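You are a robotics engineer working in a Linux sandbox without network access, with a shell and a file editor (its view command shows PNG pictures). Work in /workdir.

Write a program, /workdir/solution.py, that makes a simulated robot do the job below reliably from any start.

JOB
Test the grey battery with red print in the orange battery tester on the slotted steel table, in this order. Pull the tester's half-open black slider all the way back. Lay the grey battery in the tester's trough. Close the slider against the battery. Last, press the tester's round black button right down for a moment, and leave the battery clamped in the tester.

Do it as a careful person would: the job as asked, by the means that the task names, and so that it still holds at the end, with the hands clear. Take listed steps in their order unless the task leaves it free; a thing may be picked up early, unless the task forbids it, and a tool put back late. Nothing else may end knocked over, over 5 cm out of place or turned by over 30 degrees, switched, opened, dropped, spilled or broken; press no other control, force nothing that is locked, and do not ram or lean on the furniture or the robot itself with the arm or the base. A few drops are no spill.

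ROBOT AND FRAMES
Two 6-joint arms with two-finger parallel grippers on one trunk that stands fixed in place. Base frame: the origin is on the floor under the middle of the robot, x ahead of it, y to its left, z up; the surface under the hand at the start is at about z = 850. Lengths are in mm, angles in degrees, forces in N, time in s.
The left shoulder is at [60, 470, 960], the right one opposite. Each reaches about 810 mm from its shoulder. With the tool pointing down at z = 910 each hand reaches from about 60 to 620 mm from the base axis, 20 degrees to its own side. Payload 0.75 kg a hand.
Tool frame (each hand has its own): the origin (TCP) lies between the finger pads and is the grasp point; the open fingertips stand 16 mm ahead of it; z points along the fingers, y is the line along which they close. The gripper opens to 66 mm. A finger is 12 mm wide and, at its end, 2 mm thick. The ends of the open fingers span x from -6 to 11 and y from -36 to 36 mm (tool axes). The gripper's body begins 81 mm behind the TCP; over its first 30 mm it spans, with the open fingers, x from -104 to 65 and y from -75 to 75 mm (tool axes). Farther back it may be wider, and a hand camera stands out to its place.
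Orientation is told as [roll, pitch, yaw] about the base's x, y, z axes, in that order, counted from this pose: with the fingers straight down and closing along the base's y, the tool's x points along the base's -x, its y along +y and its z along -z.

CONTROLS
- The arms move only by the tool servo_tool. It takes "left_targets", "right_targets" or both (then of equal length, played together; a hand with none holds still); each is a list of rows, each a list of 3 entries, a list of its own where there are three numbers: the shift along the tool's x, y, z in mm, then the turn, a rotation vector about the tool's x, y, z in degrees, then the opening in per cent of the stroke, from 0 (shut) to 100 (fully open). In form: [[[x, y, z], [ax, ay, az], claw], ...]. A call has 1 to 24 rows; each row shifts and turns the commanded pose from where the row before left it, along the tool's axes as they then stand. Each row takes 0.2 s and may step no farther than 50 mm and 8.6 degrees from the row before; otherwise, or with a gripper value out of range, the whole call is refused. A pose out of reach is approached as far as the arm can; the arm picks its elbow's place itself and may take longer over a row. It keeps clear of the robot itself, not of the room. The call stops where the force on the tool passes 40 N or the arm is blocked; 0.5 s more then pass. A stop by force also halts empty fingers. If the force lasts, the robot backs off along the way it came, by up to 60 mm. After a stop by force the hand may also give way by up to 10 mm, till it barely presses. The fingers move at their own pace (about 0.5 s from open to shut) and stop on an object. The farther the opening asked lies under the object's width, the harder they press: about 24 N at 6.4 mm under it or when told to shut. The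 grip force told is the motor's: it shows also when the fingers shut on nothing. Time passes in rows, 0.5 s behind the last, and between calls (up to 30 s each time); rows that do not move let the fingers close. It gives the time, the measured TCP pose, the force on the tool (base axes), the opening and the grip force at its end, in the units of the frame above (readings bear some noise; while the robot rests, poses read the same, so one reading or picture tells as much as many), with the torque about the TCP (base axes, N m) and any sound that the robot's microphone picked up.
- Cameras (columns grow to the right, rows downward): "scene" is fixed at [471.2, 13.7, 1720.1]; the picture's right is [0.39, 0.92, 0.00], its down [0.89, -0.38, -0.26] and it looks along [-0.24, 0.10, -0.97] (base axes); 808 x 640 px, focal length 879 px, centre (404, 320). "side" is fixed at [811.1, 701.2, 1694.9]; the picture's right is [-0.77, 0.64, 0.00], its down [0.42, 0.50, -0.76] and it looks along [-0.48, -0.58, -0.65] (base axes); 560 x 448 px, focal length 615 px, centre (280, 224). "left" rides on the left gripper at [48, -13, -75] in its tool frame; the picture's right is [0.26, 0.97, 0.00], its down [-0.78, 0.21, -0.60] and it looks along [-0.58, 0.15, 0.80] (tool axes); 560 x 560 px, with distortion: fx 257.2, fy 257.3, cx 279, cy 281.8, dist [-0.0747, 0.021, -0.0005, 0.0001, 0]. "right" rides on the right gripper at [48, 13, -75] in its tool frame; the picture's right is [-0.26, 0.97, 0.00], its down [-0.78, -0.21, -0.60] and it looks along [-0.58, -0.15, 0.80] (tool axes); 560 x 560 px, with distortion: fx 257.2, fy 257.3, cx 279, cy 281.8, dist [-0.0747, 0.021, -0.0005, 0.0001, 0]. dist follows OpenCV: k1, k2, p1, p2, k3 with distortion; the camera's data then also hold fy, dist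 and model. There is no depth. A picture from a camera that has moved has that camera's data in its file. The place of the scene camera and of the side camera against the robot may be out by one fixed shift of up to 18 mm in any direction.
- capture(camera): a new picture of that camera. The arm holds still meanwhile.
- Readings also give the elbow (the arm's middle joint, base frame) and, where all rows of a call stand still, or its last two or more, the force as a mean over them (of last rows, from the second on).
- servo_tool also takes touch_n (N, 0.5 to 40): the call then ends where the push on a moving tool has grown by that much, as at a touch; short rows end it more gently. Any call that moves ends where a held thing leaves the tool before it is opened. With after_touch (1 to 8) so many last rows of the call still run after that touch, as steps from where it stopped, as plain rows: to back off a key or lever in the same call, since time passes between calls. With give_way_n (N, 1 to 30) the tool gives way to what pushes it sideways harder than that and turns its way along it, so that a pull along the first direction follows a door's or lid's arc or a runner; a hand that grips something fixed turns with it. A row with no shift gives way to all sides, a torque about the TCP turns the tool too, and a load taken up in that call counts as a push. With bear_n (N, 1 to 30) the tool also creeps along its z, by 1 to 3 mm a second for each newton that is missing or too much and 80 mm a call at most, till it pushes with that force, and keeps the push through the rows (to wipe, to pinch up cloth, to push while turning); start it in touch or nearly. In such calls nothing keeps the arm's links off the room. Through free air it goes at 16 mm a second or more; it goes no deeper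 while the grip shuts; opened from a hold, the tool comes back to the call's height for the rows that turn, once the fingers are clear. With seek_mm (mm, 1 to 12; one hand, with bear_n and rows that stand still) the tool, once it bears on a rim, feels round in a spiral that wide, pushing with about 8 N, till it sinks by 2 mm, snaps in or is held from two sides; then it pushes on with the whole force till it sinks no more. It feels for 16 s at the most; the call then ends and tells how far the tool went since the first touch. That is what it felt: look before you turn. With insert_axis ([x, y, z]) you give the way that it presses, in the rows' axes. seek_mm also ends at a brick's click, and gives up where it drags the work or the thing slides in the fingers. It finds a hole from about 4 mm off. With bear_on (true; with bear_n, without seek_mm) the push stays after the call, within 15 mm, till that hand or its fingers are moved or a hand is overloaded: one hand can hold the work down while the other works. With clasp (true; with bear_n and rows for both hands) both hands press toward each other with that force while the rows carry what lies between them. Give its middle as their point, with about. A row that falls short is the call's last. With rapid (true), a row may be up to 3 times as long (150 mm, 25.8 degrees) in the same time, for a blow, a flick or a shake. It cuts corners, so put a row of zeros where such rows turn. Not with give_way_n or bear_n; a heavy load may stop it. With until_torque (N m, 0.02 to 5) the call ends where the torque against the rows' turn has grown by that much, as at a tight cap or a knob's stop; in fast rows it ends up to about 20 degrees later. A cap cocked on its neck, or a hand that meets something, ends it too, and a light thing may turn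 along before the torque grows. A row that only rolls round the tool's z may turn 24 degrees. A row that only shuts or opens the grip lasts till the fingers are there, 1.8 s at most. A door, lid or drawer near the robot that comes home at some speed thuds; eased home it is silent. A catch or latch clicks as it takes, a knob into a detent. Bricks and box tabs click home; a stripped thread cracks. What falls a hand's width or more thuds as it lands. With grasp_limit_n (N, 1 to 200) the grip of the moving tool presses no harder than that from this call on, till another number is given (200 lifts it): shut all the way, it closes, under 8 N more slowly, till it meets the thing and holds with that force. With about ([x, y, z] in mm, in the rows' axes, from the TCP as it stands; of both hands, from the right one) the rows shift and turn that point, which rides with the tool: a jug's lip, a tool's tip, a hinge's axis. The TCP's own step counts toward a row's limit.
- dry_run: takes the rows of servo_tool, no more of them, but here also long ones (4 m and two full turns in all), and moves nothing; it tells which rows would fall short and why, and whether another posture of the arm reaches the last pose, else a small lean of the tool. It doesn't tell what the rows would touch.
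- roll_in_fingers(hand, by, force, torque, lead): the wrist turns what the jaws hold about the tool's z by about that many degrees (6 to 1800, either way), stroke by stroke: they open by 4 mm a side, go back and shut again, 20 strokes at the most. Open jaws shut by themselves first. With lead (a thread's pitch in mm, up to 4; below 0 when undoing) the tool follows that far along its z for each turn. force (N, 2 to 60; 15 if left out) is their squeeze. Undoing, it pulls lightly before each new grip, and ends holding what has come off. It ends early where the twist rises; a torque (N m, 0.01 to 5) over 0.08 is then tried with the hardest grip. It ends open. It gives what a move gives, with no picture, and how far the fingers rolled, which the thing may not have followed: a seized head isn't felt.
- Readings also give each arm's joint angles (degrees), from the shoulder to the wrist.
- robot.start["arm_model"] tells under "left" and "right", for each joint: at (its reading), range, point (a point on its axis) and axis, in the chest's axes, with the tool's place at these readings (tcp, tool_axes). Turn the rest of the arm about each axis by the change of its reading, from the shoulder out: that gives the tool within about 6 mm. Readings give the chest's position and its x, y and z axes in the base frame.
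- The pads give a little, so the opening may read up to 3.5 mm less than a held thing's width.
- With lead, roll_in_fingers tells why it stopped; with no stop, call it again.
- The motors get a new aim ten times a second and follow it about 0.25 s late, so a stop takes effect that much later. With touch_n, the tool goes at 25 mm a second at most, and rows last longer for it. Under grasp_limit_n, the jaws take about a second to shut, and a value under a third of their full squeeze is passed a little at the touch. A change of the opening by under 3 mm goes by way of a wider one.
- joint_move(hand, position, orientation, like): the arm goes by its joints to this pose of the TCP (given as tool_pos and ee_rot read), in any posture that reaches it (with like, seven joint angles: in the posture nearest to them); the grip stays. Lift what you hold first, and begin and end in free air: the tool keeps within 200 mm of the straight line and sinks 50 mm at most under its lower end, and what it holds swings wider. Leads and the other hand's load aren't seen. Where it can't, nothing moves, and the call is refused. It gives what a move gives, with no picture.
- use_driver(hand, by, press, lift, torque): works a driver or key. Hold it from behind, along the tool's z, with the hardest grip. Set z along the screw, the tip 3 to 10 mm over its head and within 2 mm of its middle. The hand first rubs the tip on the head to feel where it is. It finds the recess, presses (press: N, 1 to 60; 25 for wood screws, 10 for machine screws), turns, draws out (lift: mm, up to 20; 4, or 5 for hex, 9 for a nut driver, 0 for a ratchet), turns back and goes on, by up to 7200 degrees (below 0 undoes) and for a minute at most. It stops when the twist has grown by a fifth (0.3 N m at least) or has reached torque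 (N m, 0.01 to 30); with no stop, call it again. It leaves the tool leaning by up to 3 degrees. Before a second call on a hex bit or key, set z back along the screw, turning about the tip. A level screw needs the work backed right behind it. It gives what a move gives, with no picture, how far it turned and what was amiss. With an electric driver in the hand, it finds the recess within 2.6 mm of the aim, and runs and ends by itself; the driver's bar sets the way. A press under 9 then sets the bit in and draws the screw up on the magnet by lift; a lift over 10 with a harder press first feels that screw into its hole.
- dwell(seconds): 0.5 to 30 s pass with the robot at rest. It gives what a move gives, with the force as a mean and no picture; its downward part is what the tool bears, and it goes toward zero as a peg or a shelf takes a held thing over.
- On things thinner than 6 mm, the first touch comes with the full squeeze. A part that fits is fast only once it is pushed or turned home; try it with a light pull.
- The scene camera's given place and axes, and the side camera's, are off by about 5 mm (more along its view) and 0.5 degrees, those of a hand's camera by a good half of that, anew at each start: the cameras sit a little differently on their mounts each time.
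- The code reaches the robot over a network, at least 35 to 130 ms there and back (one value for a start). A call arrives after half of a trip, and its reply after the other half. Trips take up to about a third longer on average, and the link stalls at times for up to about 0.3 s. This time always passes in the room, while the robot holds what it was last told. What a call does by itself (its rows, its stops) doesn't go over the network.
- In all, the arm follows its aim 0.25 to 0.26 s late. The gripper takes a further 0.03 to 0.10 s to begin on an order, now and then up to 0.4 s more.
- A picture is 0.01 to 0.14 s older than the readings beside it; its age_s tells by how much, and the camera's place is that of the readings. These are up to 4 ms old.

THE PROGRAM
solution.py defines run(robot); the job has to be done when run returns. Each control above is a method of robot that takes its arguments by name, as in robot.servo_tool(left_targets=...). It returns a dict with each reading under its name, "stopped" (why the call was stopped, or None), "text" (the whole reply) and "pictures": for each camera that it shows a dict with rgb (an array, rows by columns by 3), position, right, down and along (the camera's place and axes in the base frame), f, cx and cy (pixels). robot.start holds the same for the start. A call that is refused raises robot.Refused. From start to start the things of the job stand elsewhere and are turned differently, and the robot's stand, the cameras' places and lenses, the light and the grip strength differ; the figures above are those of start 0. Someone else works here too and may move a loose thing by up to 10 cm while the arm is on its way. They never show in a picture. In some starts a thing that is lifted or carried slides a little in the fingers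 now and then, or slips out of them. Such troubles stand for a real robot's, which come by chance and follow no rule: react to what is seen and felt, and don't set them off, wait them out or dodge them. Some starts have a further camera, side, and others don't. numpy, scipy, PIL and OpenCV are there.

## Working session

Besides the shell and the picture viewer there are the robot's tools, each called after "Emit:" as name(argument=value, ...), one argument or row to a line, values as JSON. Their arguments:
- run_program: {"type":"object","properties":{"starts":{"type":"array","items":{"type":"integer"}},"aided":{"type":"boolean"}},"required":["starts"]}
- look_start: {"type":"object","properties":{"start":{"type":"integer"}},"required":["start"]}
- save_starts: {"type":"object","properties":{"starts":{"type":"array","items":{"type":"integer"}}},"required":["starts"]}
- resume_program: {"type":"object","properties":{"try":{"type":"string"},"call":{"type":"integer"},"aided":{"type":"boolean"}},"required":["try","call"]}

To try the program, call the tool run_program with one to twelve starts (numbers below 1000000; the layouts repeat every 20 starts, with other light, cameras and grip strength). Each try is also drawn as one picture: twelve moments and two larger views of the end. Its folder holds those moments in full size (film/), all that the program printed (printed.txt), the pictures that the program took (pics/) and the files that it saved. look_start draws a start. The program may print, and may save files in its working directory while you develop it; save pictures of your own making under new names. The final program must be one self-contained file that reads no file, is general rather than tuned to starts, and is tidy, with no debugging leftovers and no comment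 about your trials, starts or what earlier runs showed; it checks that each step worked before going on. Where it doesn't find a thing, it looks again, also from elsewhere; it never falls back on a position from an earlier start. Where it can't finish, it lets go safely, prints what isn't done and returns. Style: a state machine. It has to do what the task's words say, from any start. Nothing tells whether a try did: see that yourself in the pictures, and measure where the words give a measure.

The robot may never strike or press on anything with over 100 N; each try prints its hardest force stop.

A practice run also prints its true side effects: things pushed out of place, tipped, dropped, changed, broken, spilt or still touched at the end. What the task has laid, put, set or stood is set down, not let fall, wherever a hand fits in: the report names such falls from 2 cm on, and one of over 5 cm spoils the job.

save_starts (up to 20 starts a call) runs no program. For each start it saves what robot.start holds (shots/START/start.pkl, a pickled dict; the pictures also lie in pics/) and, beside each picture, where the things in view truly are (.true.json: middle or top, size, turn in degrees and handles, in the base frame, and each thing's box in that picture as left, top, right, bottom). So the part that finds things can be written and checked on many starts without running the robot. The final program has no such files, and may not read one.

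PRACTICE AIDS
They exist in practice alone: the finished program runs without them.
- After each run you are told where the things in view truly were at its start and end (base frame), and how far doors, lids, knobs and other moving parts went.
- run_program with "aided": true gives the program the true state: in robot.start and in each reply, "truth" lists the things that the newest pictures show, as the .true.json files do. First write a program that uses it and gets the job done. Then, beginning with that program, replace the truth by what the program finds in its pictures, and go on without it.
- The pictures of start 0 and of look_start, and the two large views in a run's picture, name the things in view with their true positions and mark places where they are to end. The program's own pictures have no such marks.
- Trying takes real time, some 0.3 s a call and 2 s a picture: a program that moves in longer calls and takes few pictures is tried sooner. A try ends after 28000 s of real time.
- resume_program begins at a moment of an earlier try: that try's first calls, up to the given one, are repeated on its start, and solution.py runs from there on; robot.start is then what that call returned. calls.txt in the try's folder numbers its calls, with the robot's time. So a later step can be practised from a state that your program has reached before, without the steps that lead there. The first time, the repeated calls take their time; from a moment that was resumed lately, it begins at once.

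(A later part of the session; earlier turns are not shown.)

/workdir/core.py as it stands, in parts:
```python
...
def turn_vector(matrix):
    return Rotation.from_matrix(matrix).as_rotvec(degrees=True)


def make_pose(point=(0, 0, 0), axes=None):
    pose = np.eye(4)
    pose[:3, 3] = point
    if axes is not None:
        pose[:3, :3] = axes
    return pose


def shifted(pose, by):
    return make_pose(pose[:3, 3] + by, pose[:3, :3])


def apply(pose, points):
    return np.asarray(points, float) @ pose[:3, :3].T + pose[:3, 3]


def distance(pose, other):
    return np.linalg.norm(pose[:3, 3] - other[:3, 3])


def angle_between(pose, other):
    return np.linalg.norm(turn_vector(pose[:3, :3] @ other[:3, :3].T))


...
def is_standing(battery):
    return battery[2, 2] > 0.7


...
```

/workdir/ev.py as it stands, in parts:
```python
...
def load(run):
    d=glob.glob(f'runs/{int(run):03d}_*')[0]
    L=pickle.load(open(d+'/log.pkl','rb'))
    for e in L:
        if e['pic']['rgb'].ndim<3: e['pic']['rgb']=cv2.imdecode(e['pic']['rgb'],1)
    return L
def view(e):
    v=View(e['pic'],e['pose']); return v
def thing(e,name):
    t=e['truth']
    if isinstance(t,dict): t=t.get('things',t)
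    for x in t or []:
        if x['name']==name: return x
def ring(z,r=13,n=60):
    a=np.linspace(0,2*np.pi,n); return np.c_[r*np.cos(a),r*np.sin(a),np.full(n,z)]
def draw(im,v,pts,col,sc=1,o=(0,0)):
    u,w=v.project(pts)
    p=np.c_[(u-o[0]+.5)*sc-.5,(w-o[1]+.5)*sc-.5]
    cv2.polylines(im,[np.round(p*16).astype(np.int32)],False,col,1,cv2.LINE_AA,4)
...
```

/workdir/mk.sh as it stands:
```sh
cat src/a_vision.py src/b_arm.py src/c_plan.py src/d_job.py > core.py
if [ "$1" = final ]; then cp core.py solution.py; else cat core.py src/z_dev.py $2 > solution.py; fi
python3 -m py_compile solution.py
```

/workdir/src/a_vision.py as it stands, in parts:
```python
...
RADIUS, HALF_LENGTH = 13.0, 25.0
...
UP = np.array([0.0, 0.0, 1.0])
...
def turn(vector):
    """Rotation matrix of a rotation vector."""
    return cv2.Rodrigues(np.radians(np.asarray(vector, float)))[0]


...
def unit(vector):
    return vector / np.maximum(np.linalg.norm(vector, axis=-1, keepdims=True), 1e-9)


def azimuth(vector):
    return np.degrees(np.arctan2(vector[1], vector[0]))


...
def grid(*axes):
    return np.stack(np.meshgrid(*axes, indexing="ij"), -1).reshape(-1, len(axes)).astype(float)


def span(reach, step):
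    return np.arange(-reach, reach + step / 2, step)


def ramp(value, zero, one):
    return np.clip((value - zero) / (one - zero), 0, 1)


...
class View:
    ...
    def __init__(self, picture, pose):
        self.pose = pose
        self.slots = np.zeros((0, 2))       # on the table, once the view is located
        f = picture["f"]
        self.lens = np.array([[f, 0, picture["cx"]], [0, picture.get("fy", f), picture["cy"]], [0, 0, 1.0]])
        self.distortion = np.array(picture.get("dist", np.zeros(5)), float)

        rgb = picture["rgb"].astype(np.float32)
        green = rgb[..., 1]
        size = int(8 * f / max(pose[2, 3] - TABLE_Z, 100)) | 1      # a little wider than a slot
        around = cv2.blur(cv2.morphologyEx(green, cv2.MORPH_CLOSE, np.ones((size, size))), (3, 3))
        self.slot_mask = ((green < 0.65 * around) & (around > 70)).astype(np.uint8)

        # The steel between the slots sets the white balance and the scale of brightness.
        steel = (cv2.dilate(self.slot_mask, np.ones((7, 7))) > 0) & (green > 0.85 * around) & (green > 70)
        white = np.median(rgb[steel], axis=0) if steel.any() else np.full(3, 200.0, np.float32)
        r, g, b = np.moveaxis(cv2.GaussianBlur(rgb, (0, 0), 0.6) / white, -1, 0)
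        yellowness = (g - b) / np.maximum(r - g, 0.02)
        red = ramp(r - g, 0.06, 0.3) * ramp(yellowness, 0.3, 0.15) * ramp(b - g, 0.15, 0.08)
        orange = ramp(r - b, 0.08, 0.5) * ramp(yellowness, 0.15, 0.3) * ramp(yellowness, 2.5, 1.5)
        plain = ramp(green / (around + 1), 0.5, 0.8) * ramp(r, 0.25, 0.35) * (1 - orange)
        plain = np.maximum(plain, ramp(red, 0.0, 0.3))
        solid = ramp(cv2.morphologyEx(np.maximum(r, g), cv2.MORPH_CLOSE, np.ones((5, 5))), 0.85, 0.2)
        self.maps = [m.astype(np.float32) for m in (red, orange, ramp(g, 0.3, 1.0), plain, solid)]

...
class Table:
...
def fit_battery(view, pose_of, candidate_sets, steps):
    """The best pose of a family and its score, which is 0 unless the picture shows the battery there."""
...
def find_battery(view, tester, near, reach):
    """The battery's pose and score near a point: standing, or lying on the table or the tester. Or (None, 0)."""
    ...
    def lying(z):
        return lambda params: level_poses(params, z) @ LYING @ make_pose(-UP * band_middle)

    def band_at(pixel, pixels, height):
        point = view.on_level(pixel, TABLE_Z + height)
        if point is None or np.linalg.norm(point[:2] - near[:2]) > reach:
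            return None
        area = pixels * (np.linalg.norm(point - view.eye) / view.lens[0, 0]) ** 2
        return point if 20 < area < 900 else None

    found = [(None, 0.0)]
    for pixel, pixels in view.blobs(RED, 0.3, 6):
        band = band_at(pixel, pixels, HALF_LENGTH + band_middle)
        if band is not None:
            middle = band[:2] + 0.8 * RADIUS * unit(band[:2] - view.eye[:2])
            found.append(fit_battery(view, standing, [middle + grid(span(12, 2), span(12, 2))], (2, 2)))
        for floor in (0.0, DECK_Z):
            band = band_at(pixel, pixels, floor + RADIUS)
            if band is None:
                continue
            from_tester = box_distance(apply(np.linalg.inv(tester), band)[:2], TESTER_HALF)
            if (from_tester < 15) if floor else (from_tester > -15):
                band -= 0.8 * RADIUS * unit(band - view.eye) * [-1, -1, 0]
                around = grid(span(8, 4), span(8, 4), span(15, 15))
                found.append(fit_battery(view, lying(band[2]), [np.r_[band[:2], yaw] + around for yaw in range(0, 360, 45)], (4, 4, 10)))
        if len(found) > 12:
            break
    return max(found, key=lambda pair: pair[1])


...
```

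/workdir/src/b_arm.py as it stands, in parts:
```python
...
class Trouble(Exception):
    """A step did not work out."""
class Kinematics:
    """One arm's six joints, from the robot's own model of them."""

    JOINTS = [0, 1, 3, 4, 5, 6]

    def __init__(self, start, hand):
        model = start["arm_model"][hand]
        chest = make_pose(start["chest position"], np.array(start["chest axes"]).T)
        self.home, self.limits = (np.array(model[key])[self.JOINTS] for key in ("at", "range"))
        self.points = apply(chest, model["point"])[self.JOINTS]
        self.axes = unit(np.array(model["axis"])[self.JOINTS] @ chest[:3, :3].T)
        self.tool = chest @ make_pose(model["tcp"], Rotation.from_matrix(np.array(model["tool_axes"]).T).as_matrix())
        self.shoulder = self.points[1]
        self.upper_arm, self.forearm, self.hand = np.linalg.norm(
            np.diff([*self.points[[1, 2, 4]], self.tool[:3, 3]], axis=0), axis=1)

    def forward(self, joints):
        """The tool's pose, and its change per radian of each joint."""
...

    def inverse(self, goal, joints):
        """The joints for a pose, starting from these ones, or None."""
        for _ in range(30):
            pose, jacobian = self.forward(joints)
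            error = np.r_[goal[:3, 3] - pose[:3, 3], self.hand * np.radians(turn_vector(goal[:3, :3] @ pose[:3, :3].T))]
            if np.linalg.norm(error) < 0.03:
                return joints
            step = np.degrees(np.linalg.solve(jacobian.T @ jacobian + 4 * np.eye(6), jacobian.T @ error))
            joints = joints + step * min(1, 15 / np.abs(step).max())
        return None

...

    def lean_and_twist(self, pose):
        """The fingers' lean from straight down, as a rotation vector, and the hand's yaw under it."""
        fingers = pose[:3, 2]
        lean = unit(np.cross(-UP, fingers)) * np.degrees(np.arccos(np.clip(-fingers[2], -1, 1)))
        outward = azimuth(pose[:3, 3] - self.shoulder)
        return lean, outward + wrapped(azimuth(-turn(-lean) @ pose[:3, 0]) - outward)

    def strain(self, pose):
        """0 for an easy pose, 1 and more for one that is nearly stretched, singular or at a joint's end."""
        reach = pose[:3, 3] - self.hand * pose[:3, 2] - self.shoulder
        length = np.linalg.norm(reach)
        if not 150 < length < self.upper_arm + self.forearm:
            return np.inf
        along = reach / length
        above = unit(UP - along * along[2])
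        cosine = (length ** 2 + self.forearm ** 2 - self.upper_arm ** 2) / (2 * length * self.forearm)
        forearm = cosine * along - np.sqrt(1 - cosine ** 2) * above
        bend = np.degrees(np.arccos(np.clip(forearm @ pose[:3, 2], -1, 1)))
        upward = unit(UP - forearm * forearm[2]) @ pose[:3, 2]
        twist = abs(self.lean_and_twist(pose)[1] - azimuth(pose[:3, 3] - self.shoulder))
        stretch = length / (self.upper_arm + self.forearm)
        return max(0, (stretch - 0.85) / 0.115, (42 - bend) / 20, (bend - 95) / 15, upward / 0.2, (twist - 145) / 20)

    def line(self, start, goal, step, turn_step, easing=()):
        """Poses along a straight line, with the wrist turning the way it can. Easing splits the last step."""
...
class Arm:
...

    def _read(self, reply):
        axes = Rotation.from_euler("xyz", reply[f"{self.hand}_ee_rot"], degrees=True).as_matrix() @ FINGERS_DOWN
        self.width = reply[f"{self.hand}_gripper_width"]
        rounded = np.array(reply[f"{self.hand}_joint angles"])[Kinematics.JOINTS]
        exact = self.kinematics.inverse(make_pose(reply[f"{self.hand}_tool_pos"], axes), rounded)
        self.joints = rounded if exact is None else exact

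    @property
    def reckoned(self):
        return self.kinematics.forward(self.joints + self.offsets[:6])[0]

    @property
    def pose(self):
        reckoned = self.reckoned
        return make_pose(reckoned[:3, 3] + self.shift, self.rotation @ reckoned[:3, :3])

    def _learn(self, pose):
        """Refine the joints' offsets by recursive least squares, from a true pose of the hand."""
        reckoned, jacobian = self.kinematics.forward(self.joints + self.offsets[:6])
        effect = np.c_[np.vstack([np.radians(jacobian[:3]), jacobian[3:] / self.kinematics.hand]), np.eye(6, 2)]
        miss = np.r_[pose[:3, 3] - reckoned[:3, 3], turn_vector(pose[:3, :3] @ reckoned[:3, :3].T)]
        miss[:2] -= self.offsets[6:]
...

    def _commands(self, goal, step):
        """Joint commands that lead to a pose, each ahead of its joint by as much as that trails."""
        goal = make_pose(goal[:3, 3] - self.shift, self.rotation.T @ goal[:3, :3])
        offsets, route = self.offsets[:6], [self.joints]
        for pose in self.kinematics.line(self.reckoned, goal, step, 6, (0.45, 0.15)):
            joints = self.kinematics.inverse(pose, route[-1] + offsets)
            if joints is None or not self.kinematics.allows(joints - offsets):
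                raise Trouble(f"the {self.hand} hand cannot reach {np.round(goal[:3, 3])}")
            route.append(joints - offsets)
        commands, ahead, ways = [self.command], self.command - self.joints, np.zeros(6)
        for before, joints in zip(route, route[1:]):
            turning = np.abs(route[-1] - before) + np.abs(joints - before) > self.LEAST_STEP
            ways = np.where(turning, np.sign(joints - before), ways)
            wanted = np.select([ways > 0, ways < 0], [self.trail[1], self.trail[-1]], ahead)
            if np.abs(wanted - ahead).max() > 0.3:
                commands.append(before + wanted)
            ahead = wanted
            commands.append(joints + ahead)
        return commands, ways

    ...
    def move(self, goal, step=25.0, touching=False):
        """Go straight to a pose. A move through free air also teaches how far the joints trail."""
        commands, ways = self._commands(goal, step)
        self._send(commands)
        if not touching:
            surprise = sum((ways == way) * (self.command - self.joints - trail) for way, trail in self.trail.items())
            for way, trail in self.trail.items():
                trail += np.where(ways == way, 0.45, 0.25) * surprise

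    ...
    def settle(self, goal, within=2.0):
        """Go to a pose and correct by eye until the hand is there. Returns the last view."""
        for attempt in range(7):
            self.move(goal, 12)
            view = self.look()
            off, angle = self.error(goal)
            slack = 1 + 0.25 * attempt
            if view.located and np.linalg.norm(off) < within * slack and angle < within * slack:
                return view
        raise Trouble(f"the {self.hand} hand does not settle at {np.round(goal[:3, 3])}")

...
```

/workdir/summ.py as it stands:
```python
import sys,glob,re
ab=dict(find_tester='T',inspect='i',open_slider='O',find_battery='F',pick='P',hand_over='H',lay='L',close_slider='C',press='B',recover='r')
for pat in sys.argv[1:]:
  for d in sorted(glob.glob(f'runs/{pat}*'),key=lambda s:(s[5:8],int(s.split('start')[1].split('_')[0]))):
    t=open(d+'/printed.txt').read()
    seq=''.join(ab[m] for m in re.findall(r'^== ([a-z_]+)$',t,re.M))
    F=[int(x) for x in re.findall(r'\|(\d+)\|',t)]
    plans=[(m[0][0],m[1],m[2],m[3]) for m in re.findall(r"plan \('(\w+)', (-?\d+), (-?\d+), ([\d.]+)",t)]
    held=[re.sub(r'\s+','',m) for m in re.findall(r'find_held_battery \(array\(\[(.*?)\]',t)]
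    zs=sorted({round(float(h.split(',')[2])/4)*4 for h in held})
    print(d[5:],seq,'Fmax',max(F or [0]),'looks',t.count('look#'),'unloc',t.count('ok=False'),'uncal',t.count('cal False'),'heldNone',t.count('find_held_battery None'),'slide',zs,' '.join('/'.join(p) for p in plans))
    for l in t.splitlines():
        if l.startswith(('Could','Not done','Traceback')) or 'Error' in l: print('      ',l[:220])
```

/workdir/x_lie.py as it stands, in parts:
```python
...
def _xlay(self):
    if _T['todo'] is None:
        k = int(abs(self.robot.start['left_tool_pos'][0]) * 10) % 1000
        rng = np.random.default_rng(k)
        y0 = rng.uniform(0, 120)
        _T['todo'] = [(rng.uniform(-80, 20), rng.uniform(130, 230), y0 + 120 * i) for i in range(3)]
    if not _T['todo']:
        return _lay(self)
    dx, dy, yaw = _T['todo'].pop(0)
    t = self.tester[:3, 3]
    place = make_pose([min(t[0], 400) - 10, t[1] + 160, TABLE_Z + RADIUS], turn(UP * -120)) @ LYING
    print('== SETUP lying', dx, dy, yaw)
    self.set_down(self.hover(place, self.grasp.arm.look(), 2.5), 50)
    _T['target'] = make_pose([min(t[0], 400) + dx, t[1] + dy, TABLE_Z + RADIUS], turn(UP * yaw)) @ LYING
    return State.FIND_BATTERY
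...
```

View /workdir/v/sheet.png

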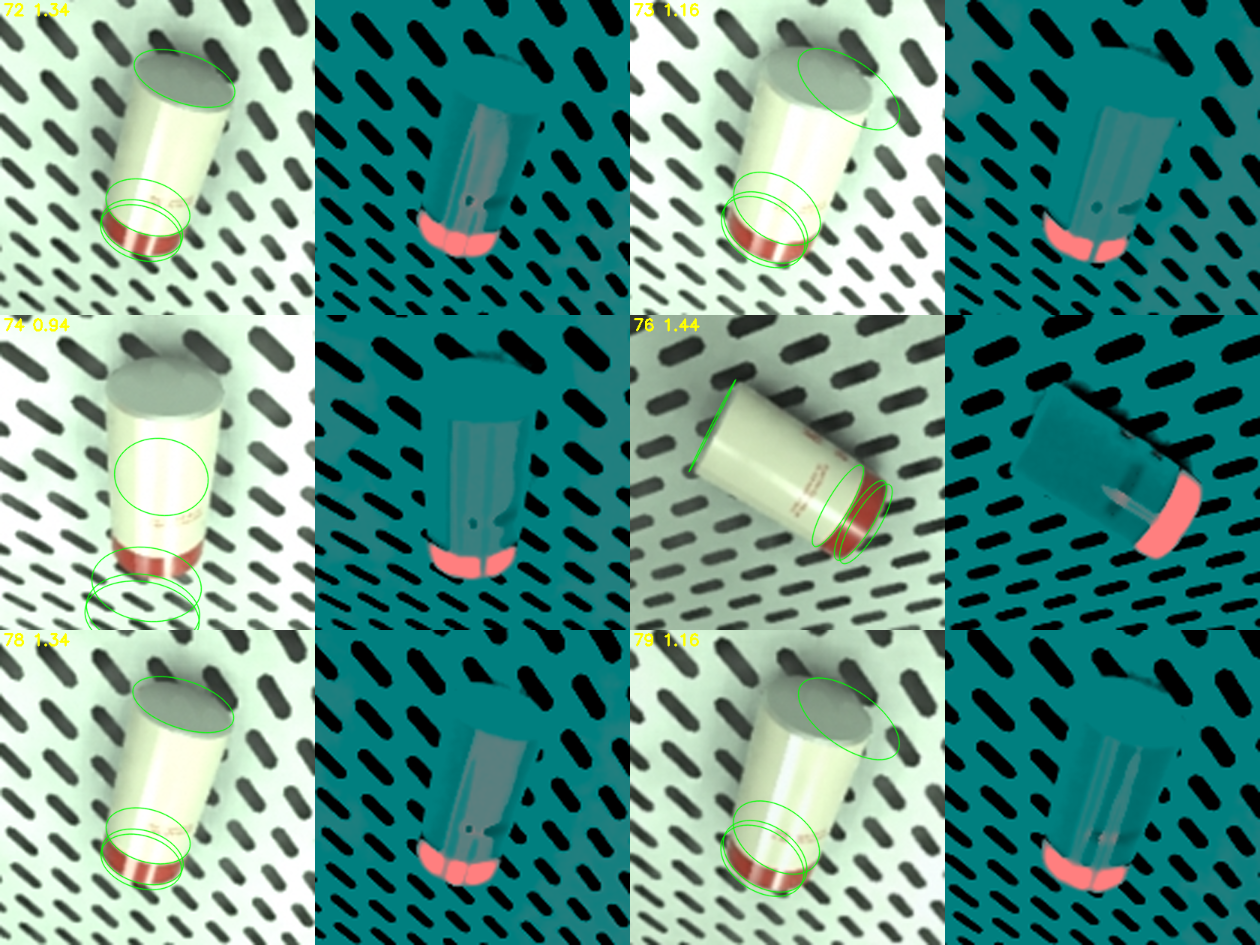

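```bash
cd /workdir && python3 - <<'E'
p='src/a_vision.py'; s=open(p).read()
s=s.replace("* ramp(b - g, 0.15, 0.08)\n","* ramp(b - g, 0.15, 0.08) * ramp(g, 1.0, 0.85)\n")
open(p,'w').write(s)
E
sh mk.sh; cat > t15.py <<'E'
import pickle,cv2,glob,sys
from ev import *
import multiprocessing as mp
cv2.setNumThreads(1)
def work(a):
    d,i,e=a
    e['pic']['rgb']=cv2.imdecode(e['pic']['rgb'],1); v=view(e); b=thing(e,'zinc carbon battery')
    p,s=core.find_battery(v,e['tester'],np.array(b['centre']),160)
    return f"{d[5:]} {i} {b['centre']} {b['yaw']} "+(f"{p[:3,3]-b['centre']} {'S' if is_standing(p) else round(azimuth(p[:3,2]))} {s:.2f}" if s else 'None')
jobs=[]
for d in sys.argv[1:]:
    L=pickle.load(open(d+'/log.pkl','rb'))
    for i,e in enumerate(L):
        b=thing(e,'zinc carbon battery')
        if b and b['tilt']>60 and e['grip'] is None and ('pick' in e['by'][-2:] or 'view_of' in e['by'][-1:]) and e['tool'][2,3]>915: jobs.append((d,i,e))
with mp.Pool(2) as p: print('\n'.join(p.map(work,jobs)))
E
python3 t15.py runs/010_start16 | sed 's/  */ /g'
```

```text
010_start16 27 [371.0, 29.0, 863.0] -30.0 [-4.88 -4.46 0. ] -116 1.32
010_start16 32 [371.0, 29.0, 863.0] -30.0 [-3.89 -5.02 0. ] -120 1.42
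010_start16 33 [371.0, 29.0, 863.0] -30.0 [-3.84 -5.04 0. ] -120 1.45
010_start16 56 [398.0, 100.0, 863.0] 167.0 [-4.1 -5.79 0. ] 77 1.49
010_start16 58 [398.0, 100.0, 863.0] 167.0 [-3.96 -5.84 0. ] 77 1.47
010_start16 59 [398.0, 100.0, 863.0] 167.0 [-3.84 -5.92 0. ] 77 1.49
010_start16 69 [443.0, 207.0, 863.0] 126.0 [-4.53 -6.7 0. ] 36 1.41
010_start16 72 [443.0, 207.0, 863.0] 126.0 [-4.51 -6.12 0. ] 38 1.37
010_start16 73 [443.0, 207.0, 863.0] 126.0 [ 4.04 1.09 12. ] S 0.95
010_start16 74 [443.0, 207.0, 863.0] 126.0 [-4.63 -6.1 0. ] 36 1.35
010_start16 76 [443.0, 207.0, 863.0] 126.0 [-4.26 -6.76 0. ] 36 1.46
010_start16 78 [443.0, 207.0, 863.0] 126.0 [-4.64 -6.3 0. ] 38 1.38
010_start16 79 [443.0, 207.0, 863.0] 126.0 [-5.87 -3.4 0. ] 26 1.17
010_start16 80 [443.0, 207.0, 863.0] 126.0 [-4.53 -6.1 0. ] 35 1.32
010_start16 81 [443.0, 207.0, 863.0] 126.0 [ 3.89 1.31 12. ] S 0.94
010_start16 82 [443.0, 207.0, 863.0] 126.0 [-4.56 -6.06 0. ] 36 1.27
010_start16 83 [443.0, 207.0, 863.0] 126.0 [-2.49 -8.36 0. ] 49 1.16
010_start16 94 [375.0, 23.0, 863.0] -1.0 [-2.58 -5.7 0. ] -94 1.37
010_start16 100 [375.0, 23.0, 863.0] -1.0 [-4.55 -5.13 0. ] -89 1.41
010_start16 101 [375.0, 23.0, 863.0] -1.0 [-4.06 -5.07 0. ] -91 1.45
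010_start16 111 [370.0, 29.0, 863.0] -30.0 [-3.27 -5.07 0. ] -120 1.38
010_start16 112 [370.0, 29.0, 863.0] -30.0 [-3.18 -5.22 0. ] -120 1.44
010_start16 113 [370.0, 29.0, 863.0] -30.0 [-3.38 -4.97 0. ] -120 1.45
```

```bash
cd /workdir && python3 - <<'E'
p='src/a_vision.py'; s=open(p).read()
old=s[s.index("                band -= 0.8 * RADIUS"):s.index("        if len(found) > 12:")]
s=s.replace(old,'''                guesses = [lying_guesses(band, yaw) for yaw in range(0, 360, 30)]
                found.append(fit_battery(view, lying(band[2]), guesses, (3, 3, 8)))
''')
s=s.replace('''    found = [(None, 0.0)]
''','''    def lying_guesses(band, yaw):
        """Seen aslant, the band's upper side seems shifted along the axis, away from the camera."""
        axis = turn(UP * yaw)[:, 0]
        slant = unit(view.eye - band) @ axis
        middle = band + 0.8 * RADIUS * slant / np.sqrt(1 - slant ** 2) * axis
        return np.r_[middle[:2], yaw] + grid(span(6, 3), span(6, 3), span(10, 10))

    found = [(None, 0.0)]
''')
open(p,'w').write(s)
E
sh mk.sh; python3 t15.py runs/010_start16 | sed 's/  */ /g' | cut -d' ' -f2,6-
```

```text
27 -30.0 [-3.67 -5.17 0. ] -120 1.35
32 -30.0 [-3.82 -5. 0. ] -120 1.42
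33 -30.0 [-3.85 -5.04 0. ] -120 1.45
56 167.0 [-4.03 -5.82 0. ] 77 1.49
58 167.0 [-3.8 -5.97 0. ] 77 1.47
59 167.0 [-3.72 -5.98 0. ] 77 1.49
69 126.0 [-4.56 -6.65 0. ] 36 1.42
72 126.0 [-4.65 -6.17 0. ] 37 1.38
73 126.0 [-4.61 -6.25 0. ] 37 1.35
74 126.0 [-4.55 -6.19 0. ] 36 1.35
76 126.0 [-4.29 -6.65 0. ] 36 1.46
78 126.0 [-4.59 -6.19 0. ] 37 1.38
79 126.0 [-4.71 -6.13 0. ] 36 1.35
80 126.0 [-4.53 -6.14 0. ] 36 1.32
81 126.0 [-4.68 -6.23 0. ] 37 1.36
82 126.0 [-4.6 -6.31 0. ] 36 1.27
83 126.0 [-4.68 -6.19 0. ] 36 1.36
94 -1.0 [-3.6 -5.4 0. ] -91 1.41
100 -1.0 [-4.37 -5.22 0. ] -89 1.41
101 -1.0 [-3.96 -5.08 0. ] -90 1.45
111 -30.0 [-3.14 -5.08 0. ] -120 1.38
112 -30.0 [-3.13 -5.09 0. ] -121 1.44
113 -30.0 [-3.25 -4.92 0. ] -120 1.45
```

```bash
cd /workdir && python3 - <<'E'
p='src/b_arm.py'; s=open(p).read()
old=s[s.index("    def inverse(self, goal, joints):"):s.index("    def lean_and_twist")]
s=s.replace(old,'''    def inverse(self, goal, joints, offsets=0):
        """The joint readings that come nearest to a pose, starting from these ones."""
        def miss(joints):
            pose = self.forward(joints + offsets)[0]
            return np.r_[pose[:3, 3] - goal[:3, 3], self.hand * np.radians(turn_vector(pose[:3, :3] @ goal[:3, :3].T))]

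        return least_squares(miss, np.clip(joints, *self.limits), lambda joints: np.radians(self.forward(joints + offsets)[1]),
                             bounds=self.limits, method="dogbox", xtol=1e-5, max_nfev=30).x

''')
s=s.replace('''        self.home, self.limits = (np.array(model[key])[self.JOINTS] for key in ("at", "range"))
''','''        self.home = np.array(model["at"])[self.JOINTS]
        self.limits = (np.array(model["range"])[self.JOINTS] + [3, -3]).T
''')
s=s.replace('''        exact = self.kinematics.inverse(make_pose(reply[f"{self.hand}_tool_pos"], axes), rounded)
        self.joints = rounded if exact is None else exact
''','''        self.joints = self.kinematics.inverse(make_pose(reply[f"{self.hand}_tool_pos"], axes), rounded)
''')
s=s.replace('''    @property
    def pose(self):
        reckoned = self.reckoned
        return''','''    @property
    def pose(self):
        return self._pose_at(self.joints)

    def _pose_at(self, joints):
        reckoned = self.kinematics.forward(joints + self.offsets[:6])[0]
        return''')
old=s[s.index("    def _commands(self, goal, step):"):s.index("        commands, ahead, ways = [self.command]")]
s=s.replace(old,'''    def _route(self, goal, step):
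        """Joint readings along the straight line to a pose, or as near to it as the arm gets."""
        goal = make_pose(goal[:3, 3] - self.shift, self.rotation.T @ goal[:3, :3])
        route = [self.joints]
        for pose in self.kinematics.line(self.reckoned, goal, step, 6, (0.45, 0.15)):
            route.append(self.kinematics.inverse(pose, route[-1], self.offsets[:6]))
        return route

    def _commands(self, route):
        """Joint commands for a route, each ahead of its joint by as much as that trails."""
''')
s=s.replace("self._commands(goal, step)","self._commands(self._route(goal, step))")
s=s.replace('''        for attempt in range(7):
            self.move(goal, 12)''','''        nearest = self._pose_at(self._route(goal, 50)[-1])
        if distance(nearest, goal) > within or angle_between(nearest, goal) > within:
            raise Trouble(f"the {self.hand} hand cannot reach {np.round(goal[:3, 3])}")
        for attempt in range(7):
            self.move(goal, 12)''')
s=s.replace('''        twist = abs(self.lean_and_twist(pose)[1] - azimuth(pose[:3, 3] - self.shoulder))
''','''        roll = np.degrees(np.arccos(np.clip(unit(np.cross(forearm, pose[:3, 2])) @ pose[:3, 1], -1, 1)))
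        twist = max(roll, abs(self.lean_and_twist(pose)[1] - azimuth(pose[:3, 3] - self.shoulder)))
''')
open(p,'w').write(s)
E
sh mk.sh; cat > t16.py <<'E'
import glob,pickle,time
from ev import *
st=pickle.load(open('shots/0/start.pkl','rb'))
Q=[]
for d in glob.glob('runs/00[789]*'):
    s=int(d.split('start')[1]); st=pickle.load(open(f'shots/{s%20}/start.pkl','rb'))
    K={h:Kinematics(st,h) for h in('left','right')}
    for m in pickle.load(open(d+'/moves.pkl','rb')): Q.append((K[m['hand']],m['q1'],d))
A=np.array([q[1] for q in Q]); print(A.min(0),A.max(0))
t=time.time(); err=[];S=[]
rng=np.random.default_rng(0)
for k,q,d in Q[::3]:
    p=k.forward(q)[0]; r=k.inverse(p,q+rng.normal(0,6,6)); err.append(np.abs(r-q).max()); S.append((round(k.strain(p),2),q.round(),d[5:]))
print(max(err),(time.time()-t)/len(err))
for s in sorted(S,key=lambda s:-s[0])[:6]: print(s)
k=Q[0][0]
for q,dz in (([63,53,42,-15,73,44],95),([63,53,42,-15,73,44],200),([57,30,70,-3,54,170],0)):
    q=np.array(q,float); p=k.forward(q)[0]; g=shifted(p,UP*dz) if dz else p@make_pose(axes=turn([0,0,30]))
    for x in k.line(p,g,15,6): q=k.inverse(x,q)
    print(q,distance(k.forward(q)[0],g),angle_between(k.forward(q)[0],g),k.strain(p))
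E
python3 t16.py
```

```text
[  17.33  -28.43   37.64  -69.29   27.86 -101.08] [ 77.84  57.11 131.34  63.69  96.17 141.59]
1.3842750945514126e-08 0.004920730773779414
(np.float64(0.84), array([ 74.,  49.,  49., -48.,  65.,  85.]), '009_start21')
(np.float64(0.79), array([ 59.,  47.,  51.,  49.,  46., -59.]), '008_start10')
(np.float64(0.79), array([ 71.,  48.,  51., -48.,  58.,  80.]), '008_start1')
(np.float64(0.73), array([ 72.,  47.,  53., -49.,  43.,  61.]), '009_start14')
(np.float64(0.71), array([ 65.,  52.,  57., -50.,  28.,  60.]), '008_start5')
(np.float64(0.67), array([ 59.,  53.,  55.,  58.,  39., -71.]), '008_start10')
[ 63.    59.39  11.24 -14.43  96.19  37.83] 1.4410556010024473 0.4102480299627807 0.9912176348762856
[ 63.13  50.25  11.22 -14.91  98.96  35.58] 23.01940262786792 6.524255636012582 0.9912176348762856
[ 56.99  30.01  69.98  -2.97  54.02 139.98] 1.6158763300627154e-09 5.377884510318976e-10 1.2523527333916604
```

```bash
cd /workdir && python3 - <<'E'
p='src/b_arm.py'; s=open(p).read()
s=s.replace('''    JOINTS = [0, 1, 3, 4, 5, 6]
''','''    JOINTS = [0, 1, 3, 4, 5, 6]
    MARGINS = np.array([3, 3, 22, 3, 3, 3])     # kept from the joints' ends, so that the elbow never straightens
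''')
s=s.replace('''(np.array(model["range"])[self.JOINTS] + [3, -3]).T''','''np.array(model["range"])[self.JOINTS].T + [self.MARGINS, -self.MARGINS]''')
open(p,'w').write(s)
E
sed -i 's/turn(UP \* -120)/turn(UP * -70)/' x_lie.py; sh mk.sh dev x_lie.py; python3 t16.py | tail -3
```

```text
[ 63.01  53.05  24.   -14.36  89.43  39.43] 3.3290749999470437 0.9504107269402727 0.9912176348762856
[ 63.13  43.9   24.   -14.76  92.21  37.24] 24.906188483716804 7.068125273131908 0.9912176348762856
[ 56.99  30.01  69.98  -2.97  54.02 139.98] 1.6158763300627154e-09 5.377884510318976e-10 1.2523527333916604
```

Emit:
run_program(
  starts=[4,19,16],
  aided=true,
)

```text
start 4: the program ran to its end; ended at 2002 s after 1419 calls; force stops 0; side effects: none; picture: runs/011_start4/film.png
truly, at the start (base frame, mm): tester contact slider middle [443.0, -155.0, 890.0], slid to 13.0 (shut 0.0, open 30.0); zinc carbon battery middle [438.0, 19.0, 875.0], turned -147.0 degrees; battery tester trough top [443.0, -117.0, 872.0], turned -90.0 degrees; battery test button middle [405.0, -165.0, 876.0], slid to -0.0 (shut 0.0, open 3.0); light meter switch middle [606.0, -382.0, 923.0], turned to -18.0 degrees (shut -18.0, open 18.0); battery tester middle [430.0, -130.0, 874.0], turned -90.0 degrees; light meter middle [645.0, -350.0, 878.0], turned -90.0 degrees; alkaline battery middle [593.0, 1.0, 879.0], turned -115.0 degrees; alkaline battery middle [593.0, 58.0, 879.0], turned -140.0 degrees; rechargeable battery middle [645.0, -1.0, 879.0], turned -65.0 degrees; rechargeable battery middle [645.0, 56.0, 879.0], turned -90.0 degrees; battery tray middle [645.0, 30.0, 858.0], turned -88.0 degrees; alkaline battery middle [697.0, 54.0, 879.0], turned -40.0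 degrees
truly, at the end (base frame, mm): tester contact slider middle [443.0, -174.0, 890.0], slid to 30.0 (shut 0.0, open 30.0); zinc carbon battery middle [382.0, 29.0, 863.0], turned -158.0 degrees; battery tester trough top [443.0, -119.0, 872.0], turned -90.0 degrees; battery test button middle [405.0, -167.0, 876.0], slid to -0.0 (shut 0.0, open 3.0); light meter switch middle [606.0, -382.0, 923.0], turned to -18.0 degrees (shut -18.0, open 18.0); battery tester middle [430.0, -132.0, 874.0], turned -90.0 degrees; light meter middle [645.0, -350.0, 878.0], turned -90.0 degrees; limit switch roller lever middle [693.0, 416.0, 876.0], turned to -0.0 degrees (shut 0.0, open 9.0)
truly, parts that move: tester contact slider slides from 0 (shut) to 30 (open) mm: 13 at the start, 11 to 30 on the way, 30 at the end; battery test button slides from 0 (shut) to 3 (open) mm: -0 at the start, -0 to -0 on the way, -0 at the end; light meter switch turns from -18 (shut) to 18 (open) degrees: -18 at the start, -18 to -18 on the way, -18 at the end; limit switch roller lever turns from 0 (shut) to 9 (open) degrees: -0 at the start, -0 to -0 on the way, -0 at the end

start 19: the program ran to its end; ended at 829 s after 634 calls; force stops 0; side effects: none; picture: runs/011_start19/film.png
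truly, at the start (base frame, mm): tester contact slider middle [392.0, -105.0, 890.0], slid to 13.0 (shut 0.0, open 30.0); zinc carbon battery middle [357.0, 105.0, 875.0], turned -19.0 degrees; battery tester trough top [392.0, -67.0, 872.0], turned -90.0 degrees; battery test button middle [354.0, -115.0, 876.0], slid to -0.0 (shut 0.0, open 3.0); battery tester middle [380.0, -80.0, 874.0], turned -90.0 degrees; light meter switch middle [556.0, -332.0, 923.0], turned to -18.0 degrees (shut -18.0, open 18.0); light meter middle [595.0, -300.0, 878.0], turned -90.0 degrees; alkaline battery middle [543.0, 51.0, 879.0], turned -115.0 degrees; alkaline battery middle [543.0, 108.0, 879.0], turned -140.0 degrees; rechargeable battery middle [595.0, 49.0, 879.0], turned -65.0 degrees; rechargeable battery middle [595.0, 106.0, 879.0], turned -90.0 degrees; battery tray middle [595.0, 80.0, 858.0], turned -88.0 degrees; alkaline battery middle [647.0, 104.0, 879.0], turned -40.0 degrees; blackened torch bulb middle [715.0, -100.0, 869.0], turned -90.0 degrees; bulb rack middle [715.0, -80.0, 858.0], turned -90.0 degrees; torch bulb middle [715.0, -60.0, 869.0], turned -90.0 degrees
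truly, at the end (base frame, mm): tester contact slider middle [394.0, -89.0, 890.0], slid to 0.0 (shut 0.0, open 30.0); zinc carbon battery middle [397.0, -57.0, 885.0], turned 179.0 degrees; battery tester trough top [395.0, -64.0, 872.0], turned -91.0 degrees; battery test button middle [356.0, -111.0, 876.0], slid to -0.0 (shut 0.0, open 3.0); light meter switch middle [556.0, -332.0, 923.0], turned to -18.0 degrees (shut -18.0, open 18.0); light meter middle [595.0, -300.0, 878.0], turned -90.0 degrees; battery tester middle [382.0, -77.0, 874.0], turned -91.0 degrees; limit switch roller lever middle [643.0, 465.0, 876.0], turned to -0.0 degrees (shut 0.0, open 9.0); alkaline battery middle [543.0, 108.0, 879.0], turned -140.0 degrees; torch head middle [673.0, 526.0, 901.0], turned -90.0 degrees; rechargeable battery middle [595.0, 106.0, 879.0], turned -90.0 degrees; sprung fixture plate middle [674.0, 595.0, 907.0], slid to -0.0 (shut 0.0, open 4.0); alkaline battery middle [543.0, 51.0, 879.0], turned -115.0 degrees; torch barrel middle [688.0, 620.0, 1012.0], turned -81.0 degrees
truly, parts that move: tester contact slider slides from 0 (shut) to 30 (open) mm: 13 at the start, -0 to 30 on the way, 0 at the end; battery test button slides from 0 (shut) to 3 (open) mm: -0 at the start, -0 to 3 on the way, -0 at the end; light meter switch turns from -18 (shut) to 18 (open) degrees: -18 at the start, -18 to -18 on the way, -18 at the end; limit switch roller lever turns from 0 (shut) to 9 (open) degrees: -0 at the start, -0 to -0 on the way, -0 at the end; sprung fixture plate slides from 0 (shut) to 4 (open) mm: -0 at the start, -0 to -0 on the way, -0 at the end; black torch switch slides from 0 (shut) to 7 (open) mm: -0 at the start, -0 to -0 on the way, -0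 at the end

start 16: the program ran to its end; ended at 541 s after 404 calls; force stops 0; side effects: none; picture: runs/011_start16/film.png
truly, at the start (base frame, mm): tester contact slider middle [393.0, -155.0, 890.0], slid to 13.0 (shut 0.0, open 30.0); zinc carbon battery middle [429.0, 52.0, 875.0], turned -166.0 degrees; battery tester trough top [393.0, -117.0, 872.0], turned -90.0 degrees; battery test button middle [355.0, -165.0, 876.0], slid to -0.0 (shut 0.0, open 3.0); battery tester middle [380.0, -130.0, 874.0], turned -90.0 degrees; alkaline battery middle [543.0, 58.0, 879.0], turned -140.0 degrees; alkaline battery middle [543.0, 1.0, 879.0], turned -115.0 degrees; rechargeable battery middle [595.0, 56.0, 879.0], turned -90.0 degrees; rechargeable battery middle [595.0, -1.0, 879.0], turned -65.0 degrees; battery tray middle [595.0, 30.0, 858.0], turned -88.0 degrees; light meter switch middle [556.0, -382.0, 923.0], turned to -18.0 degrees (shut -18.0, open 18.0); alkaline battery middle [647.0, 54.0, 879.0], turned -40.0 degrees; light meter middle [595.0, -350.0, 878.0], turned -90.0 degrees
truly, at the end (base frame, mm): tester contact slider middle [395.0, -139.0, 890.0], slid to 0.0 (shut 0.0, open 30.0); zinc carbon battery middle [392.0, -107.0, 885.0], turned 179.0 degrees; battery tester trough top [395.0, -114.0, 872.0], turned -91.0 degrees; battery test button middle [356.0, -162.0, 876.0], slid to -0.0 (shut 0.0, open 3.0); light meter switch middle [556.0, -382.0, 923.0], turned to -18.0 degrees (shut -18.0, open 18.0); battery tester middle [382.0, -127.0, 874.0], turned -91.0 degrees; light meter middle [595.0, -350.0, 878.0], turned -90.0 degrees; limit switch roller lever middle [643.0, 416.0, 876.0], turned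 to -0.0 degrees (shut 0.0, open 9.0); torch head middle [673.0, 477.0, 901.0], turned -90.0 degrees; sprung fixture plate middle [674.0, 545.0, 907.0], slid to -0.0 (shut 0.0, open 4.0); alkaline battery middle [543.0, 58.0, 879.0], turned -140.0 degrees
truly, parts that move: tester contact slider slides from 0 (shut) to 30 (open) mm: 13 at the start, -0 to 30 on the way, 0 at the end; battery test button slides from 0 (shut) to 3 (open) mm: -0 at the start, -0 to 3 on the way, -0 at the end; light meter switch turns from -18 (shut) to 18 (open) degrees: -18 at the start, -18 to -18 on the way, -18 at the end; limit switch roller lever turns from 0 (shut) to 9 (open) degrees: -0 at the start, -0 to -0 on the way, -0 at the end; black torch switch slides from 0 (shut) to 7 (open) mm: -0 at the start, -0 to -0 on the way, -0 at the end; sprung fixture plate slides from 0 (shut) to 4 (open) mm: -0 at the start, -0 to -0 on the way, -0 at the end
```

```bash
cd /workdir && python3 summ.py 011 | cut -c1-520 | uniq -c; f(){ grep -v '^$' runs/011_start$1/printed.txt | sed 's/array//g; s/  */ /g; s/shift.*cal True//'; }; f 4 | grep -v 'look#\| move\| grip\|find_tester\|find_slider\|find_held' | grep -A8 -m1 SETUP | cut -c1-150; for s in 19 16; do echo; f $s | grep 'SETUP\|> plan\|Could' | cut -c1-100; done
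```

```text
      1 011_start4 TiOiFPFPHriFPHFPFPFPFPFPFPFPFPFPFPFPFPFPFPFPFPFPFPFPFPFPFPFPFPFPFPFPFPFPFPFPFPFPFPFPFPFPFPFPFPFPFPFPFPFPFPFPFPFPFPFPFPFPFPFPFPFPr Fmax 34 looks 616 unloc 0 uncal 0 heldNone 0 slide [-4, 0, 4] r/35/2/0.55 l/0/0/0.66 l/0/0/1.72 r/15/0/0.65 l/200/180/1.6 l/200/180/1.6 l/200/180/1.58 l/200/180/1.6 l/200/180/1.62 l/200/180/1.6 l/200/180/1.66 l/200/180/1.58 l/200/180/1.6 l/200/180/1.6 l/200/180/1.6 l/200/180/1.62 l/200/180/1.6 l/200/180/1.58 l/200/180/1.6 l/200/180/1.59 l/200/180/1.6 l/200/180/1.59 l/200/180/1
      1        Not done: lay the battery in the trough; close the slider against the battery; press the button.
      1 011_start16 TiOiFPFPHriFPHFPFPHriFPFPHriFPLiCiBir Fmax 39 looks 167 unloc 0 uncal 0 heldNone 1 slide [0, 4] r/35/15/0.21 l/0/0/1.05 l/200/180/1.24 r/35/0/0.32 r/145/180/0.88 r/25/0/0.98 l/-20/0/0.39 r/15/0/0.49
      1 011_start19 TiOiFPFPHrriFPHriFPHFPriFPFPHriFPHFPFPriFPHriFPHFPriFPLiCiBir Fmax 35 looks 257 unloc 0 uncal 0 heldNone 0 slide [-20, -16, -4, 0, 4] r/35/23/0.36 l/0/0/0.24 l/0/0/0.2 l/200/180/1.13 r/35/0/0.62 r/35/0/0.59 l/-20/0/0.01 l/-20/0/0.79 r/35/0/0.67 l/-20/0/0.0 l/0/0/0.0 l/-20/0/0.73 r/35/0/0.68 r/35/0/0.79
      1        Could not bring the battery within reach: the battery has slipped out.
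      1        Could not get the hands free: the left hand was stopped: stopped in row 2 (left hand): the held thing left the tool; the commanded pose is now the measured one.
      1        Could not pick up the battery: the right hand was stopped: stopped in row 10 (right hand): the held thing left the tool; the commanded pose is now the measured one.
      1        Could not pick up the battery: the left hand was stopped: stopped in row 10 (left hand): the held thing left the tool; the commanded pose is now the measured one.
      1        Could not pick up the battery: the right hand was stopped: stopped in row 10 (right hand): the held thing left the tool; the commanded pose is now the measured one.
== SETUP lying -75.5503489704705 220.7385245212434 0.6412663477804337
== find_battery
 > find_battery (([387.88, 33.46, 863. ]), ([ 0.35, -0.94, 0. ]), 1.39) [([1.39, 0.82, 0.06, 0.1 , 0.01, 0.91])]
 > plan ('left', 0, 0, 0.66, ([324.45, 94.97, 863. ]))
== pick
 > find_battery (([377.29, 23.03, 863. ]), ([ 0.34, -0.94, 0. ]), 1.35) [([1.35, 0.87, 0.1 , 0.13, 0.02, 0.87])]
 > find_battery (([377.53, 23.01, 863. ]), ([ 0.34, -0.94, 0. ]), 1.41) [([1.41, 0.86, 0.09, 0.1 , 0.01, 0.91])]
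== hand_over
== SETUP done

 > plan ('right', 35, 23, 0.36, None)
== SETUP lying -19.30367480548449 200.36863802110003 98.00363006285731
 > plan ('left', 0, 0, 0.24, ([360.84, 117.01, 863. ]))
Could not bring the battery within reach: the battery has slipped out.
Could not get the hands free: the left hand was stopped: stopped in row 2 (left hand): the held thin
 > plan ('left', 0, 0, 0.2, ([360.84, 117.01, 863. ]))
== SETUP done
 > plan ('left', 200, 180, 1.13, ([378.73, 66.71, 863. ]))
 > plan ('right', 35, 0, 0.62, None)
Could not pick up the battery: the right hand was stopped: stopped in row 10 (right hand): the held 
 > plan ('right', 35, 0, 0.59, None)
== SETUP lying -52.15453756089071 182.27914920203833 218.00363006285733
 > plan ('left', -20, 0, 0.01, ([327.98, 98.96, 863. ]))
== SETUP done
 > plan ('left', -20, 0, 0.79, ([378.66, 66.68, 863. ]))
 > plan ('right', 35, 0, 0.67, None)
== SETUP lying -25.8584204099555 177.4770993938987 338.0036300628573
 > plan ('left', -20, 0, 0.0, ([354.28, 94.17, 863. ]))
Could not pick up the battery: the left hand was stopped: stopped in row 10 (left hand): the held th
 > plan ('left', 0, 0, 0.0, ([354.28, 94.17, 863. ]))
== SETUP done
 > plan ('left', -20, 0, 0.73, ([378.63, 66.7 , 863. ]))
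 > plan ('right', 35, 0, 0.68, None)
Could not pick up the battery: the right hand was stopped: stopped in row 10 (right hand): the held 
 > plan ('right', 35, 0, 0.79, None)

 > plan ('right', 35, 15, 0.21, None)
== SETUP lying 19.982593519071855 229.55812824308254 77.0111238456861
 > plan ('left', 0, 0, 1.05, ([396.6 , 94.37, 863. ]))
== SETUP done
 > plan ('left', 200, 180, 1.24, ([377.58, 39.82, 863. ]))
 > plan ('right', 35, 0, 0.32, None)
== SETUP lying 4.71916414741635 186.82440122701973 197.0111238456861
 > plan ('right', 145, 180, 0.88, ([381.39, 51.65, 863. ]))
== SETUP done
 > plan ('right', 25, 0, 0.98, None)
== SETUP lying -68.23571450575795 131.68370357176917 317.0111238456861
 > plan ('left', -20, 0, 0.39, ([308.39, -3.53, 863. ]))
== SETUP done
 > plan ('right', 15, 0, 0.49, None)
```

```bash
cd /workdir && f(){ grep -v '^$' runs/011_start$1/printed.txt | sed 's/array//g; s/  */ /g; s/shift.*cal True//; s/jump \[[^]]*\]//; s/ q \[.*//'; }; f 19 | grep -B7 -A9 'slipped out' | cut -c1-140; f 19 | grep -B3 -A7 -m1 'Could not pick' | cut -c1-140;  echo; f 4 | grep -A13 -m1 "plan ('left', 200" | cut -c1-150; f 16 | grep -B2 -A1 '|3[6-9]|' | cut -c1-130
```

```text
 grip left (50.0,) -> 50.0 F [ 1.1 -0.6 5.1]
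 move left to [373. 73. 873.] by [ 7.1 -22.8 -64.7] off [ 0.8 0.2 -0.2] 0.3 F [-11. 15.4 1. ] |19| w 50.0
 look#31 left ok=True  0.1  ([375.0, 78.0, 863.0], 90) 30.0
 grip left (0,) -> 24.7 F [-13.7 16.8 -1. ]
 move left to [373. 70. 965.] by [ 0. 0. 92.5] off [0.6 0. 6.8] 1.1 F [-1.1 2.5 -9.5] |10| w 0.1
== hand_over
 look#32 left ok=True  0.1  ([363.0, 96.0, 864.0], 90) 30.0
Could not bring the battery within reach: the battery has slipped out.
== recover
Could not get the hands free: the left hand was stopped: stopped in row 2 (left hand): the held thing left the tool; the commanded pose is n
== recover
 grip left (0,) -> 0.1 F [ 6. -8.7 4. ]
 grip left (36.0,) -> 35.8 F [-2. 3.1 -1.7]
== inspect
 move left to [353. 173. 989.] by [-19.8 102.3 30.5] off [-0.4 0.9 -1.4] 0.8 F [ 12.2 -12.8 2.9] |18| w 35.8
 look#33 left ok=True  0.1  ([358.0, 97.0, 863.0], 90) 30.0
 move left to [ 334. 275. 1019.] by [-20.1 103.6 28.9] off [ 0.1 -0.1 -2.1] 0.8 F [ 12.1 -10. 2.8] |16| w 35.8
 look#90 right ok=True  0.1  ([382.0, 67.0, 863.0], 90) 30.0
 grip right (0,) -> 24.8 F [ 7.3 8.3 -0.7]
 move right to [379. 56. 965.] by [ 0. 0. 96.6] off [0.6 1.4 5.2] 0.5 F [-7.8 -8.5 -3.7] |12| w 0.0
Could not pick up the battery: the right hand was stopped: stopped in row 10 (right hand): the held thing left the tool; the commanded pose 
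== recover
 grip right (0,) -> 0.0 F [-5.9 -7.1 -3. ]
 grip right (36.0,) -> 36.2 F [-4.2 -6.6 -2.5]
== inspect
 move right to [382. -46. 966.] by [ 3.7 -99.9 6.6] off [ 0.7 2.4 -5.5] 1.0 F [13.4 16.7 0. ] |21| w 36.2
 look#91 right ok=True  0.1  ([380.0, 65.0, 863.0], 90) 30.0
 move right to [ 386. -145. 973.] by [ 4.6 -96.8 2.1] off [ 1.8 1. -3. ] 0.6 F [14.4 12.1 -0.1] |19| w 36.2

 > plan ('left', 200, 180, 1.6, ([336.24, 80.72, 863. ]))
== pick
 grip left (66.0,) -> 65.5 F [ 2.4 -0.2 0.5]
 move right to [ 334. -151. 1025.] by [ -10.2 -113.1 12.6] off [ 1.9 -0.1 -3.5] 0.7 F [ 9.6 11.5 1.4] |15| w 49.8
 look#80 right ok=True  0.2  ([382.0, 29.0, 863.0], 90) 30.0
 move right to [ 324. -265. 1037.] by [ -8.1 -113.6 10.2] off [-0. -0.2 -4.1] 0.9 F [10.1 8.5 3.2] |14| w 49.8
 look#81 right ok=True  0.2  ([382.0, 29.0, 863.0], 90) 30.0
 move right to [ 314. -378. 1050.] by [ -10.4 -113.7 9.1] off [ 1.2 -0.9 -2.4] 1.0 F [8.6 4.2 1.4] |10| w 49.8
 move left to [ 341. 260. 1026.] by [ 27.9 -120.1 -30.5] off [ 1.3 -0.8 1.4] 0.4 F [-8.3 7.7 -3.5] |12| w 65.5
 look#82 left ok=True  0.4  ([382.0, 29.0, 863.0], 90) 30.0
 move left to [369. 140. 995.] by [ 29.4 -122.2 -28.8] off [0. 2. 1.] 0.1 F [-10.4 11.6 -4.8] |16| w 65.5
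 look#83 left ok=True  0.2  ([382.0, 29.0, 863.0], 90) 30.0
 move left to [397. 20. 965.] by [ 28.5 -119. -29.5] off [0.4 1.1 3. ] 0.2 F [-12.4 15.2 -2.8] |20| w 65.5
 look#84 left ok=True  0.2  ([382.0, 29.0, 863.0], 90) 30.0
 look#106 right ok=True  0.1  ([386.0, 55.0, 863.0], 90) 30.0
 > find_battery (([383.12, 49.85, 863. ]), ([-0.96, -0.29, 0. ]), 1.41) [([1.41, 0.86, 0.04, 0.09, 0.01, 0.88])]
 move right to [400. 55. 935.] by [ -0.1 -1. -29.8] off [ 0.3 -1.2 6.2] 0.7 F [17.5 35. 2.1] |39| w 65.6
 look#107 right ok=True  0.1  ([386.0, 55.0, 863.0], 90) 30.0
```

```bash
cd /workdir && grep -v '^$' runs/011_start4/printed.txt | sed 's/array//g; s/  */ /g; s/shift.*cal True//; s/jump \[[^]]*\]//' | grep -A3 -B1 'look#84' | cut -c1-150; python3 - <<'E'
import pickle,cv2,glob
from ev import *
L=pickle.load(open('runs/011_start4/log.pkl','rb'))
e=L[84]; e['pic']['rgb']=cv2.imdecode(e['pic']['rgb'],1); v=view(e)
im=np.ascontiguousarray(e['pic']['rgb'][...,::-1])
for z in (-25,15,23,25): draw(im,v,apply(e['battery'],ring(z)),(0,255,0))
cv2.imwrite('v/sheet.png',im)
E
```

```text
 move left to [397. 20. 965.] by [ 28.5 -119. -29.5] off [0.4 1.1 3. ] 0.2 F [-12.4 15.2 -2.8] |20| w 65.5 q [ 51. 29. 69. 6. 63. 159.]
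 look#84 left ok=True  0.2  ([382.0, 29.0, 863.0], 90) 30.0
 > find_battery (([379.95, 26.13, 863. ]), ([ 0.36, -0.93, 0. ]), 1.4) [([1.4 , 0.86, 0.07, 0.07, 0.02, 0.89])]
 > plan None
== find_battery
```

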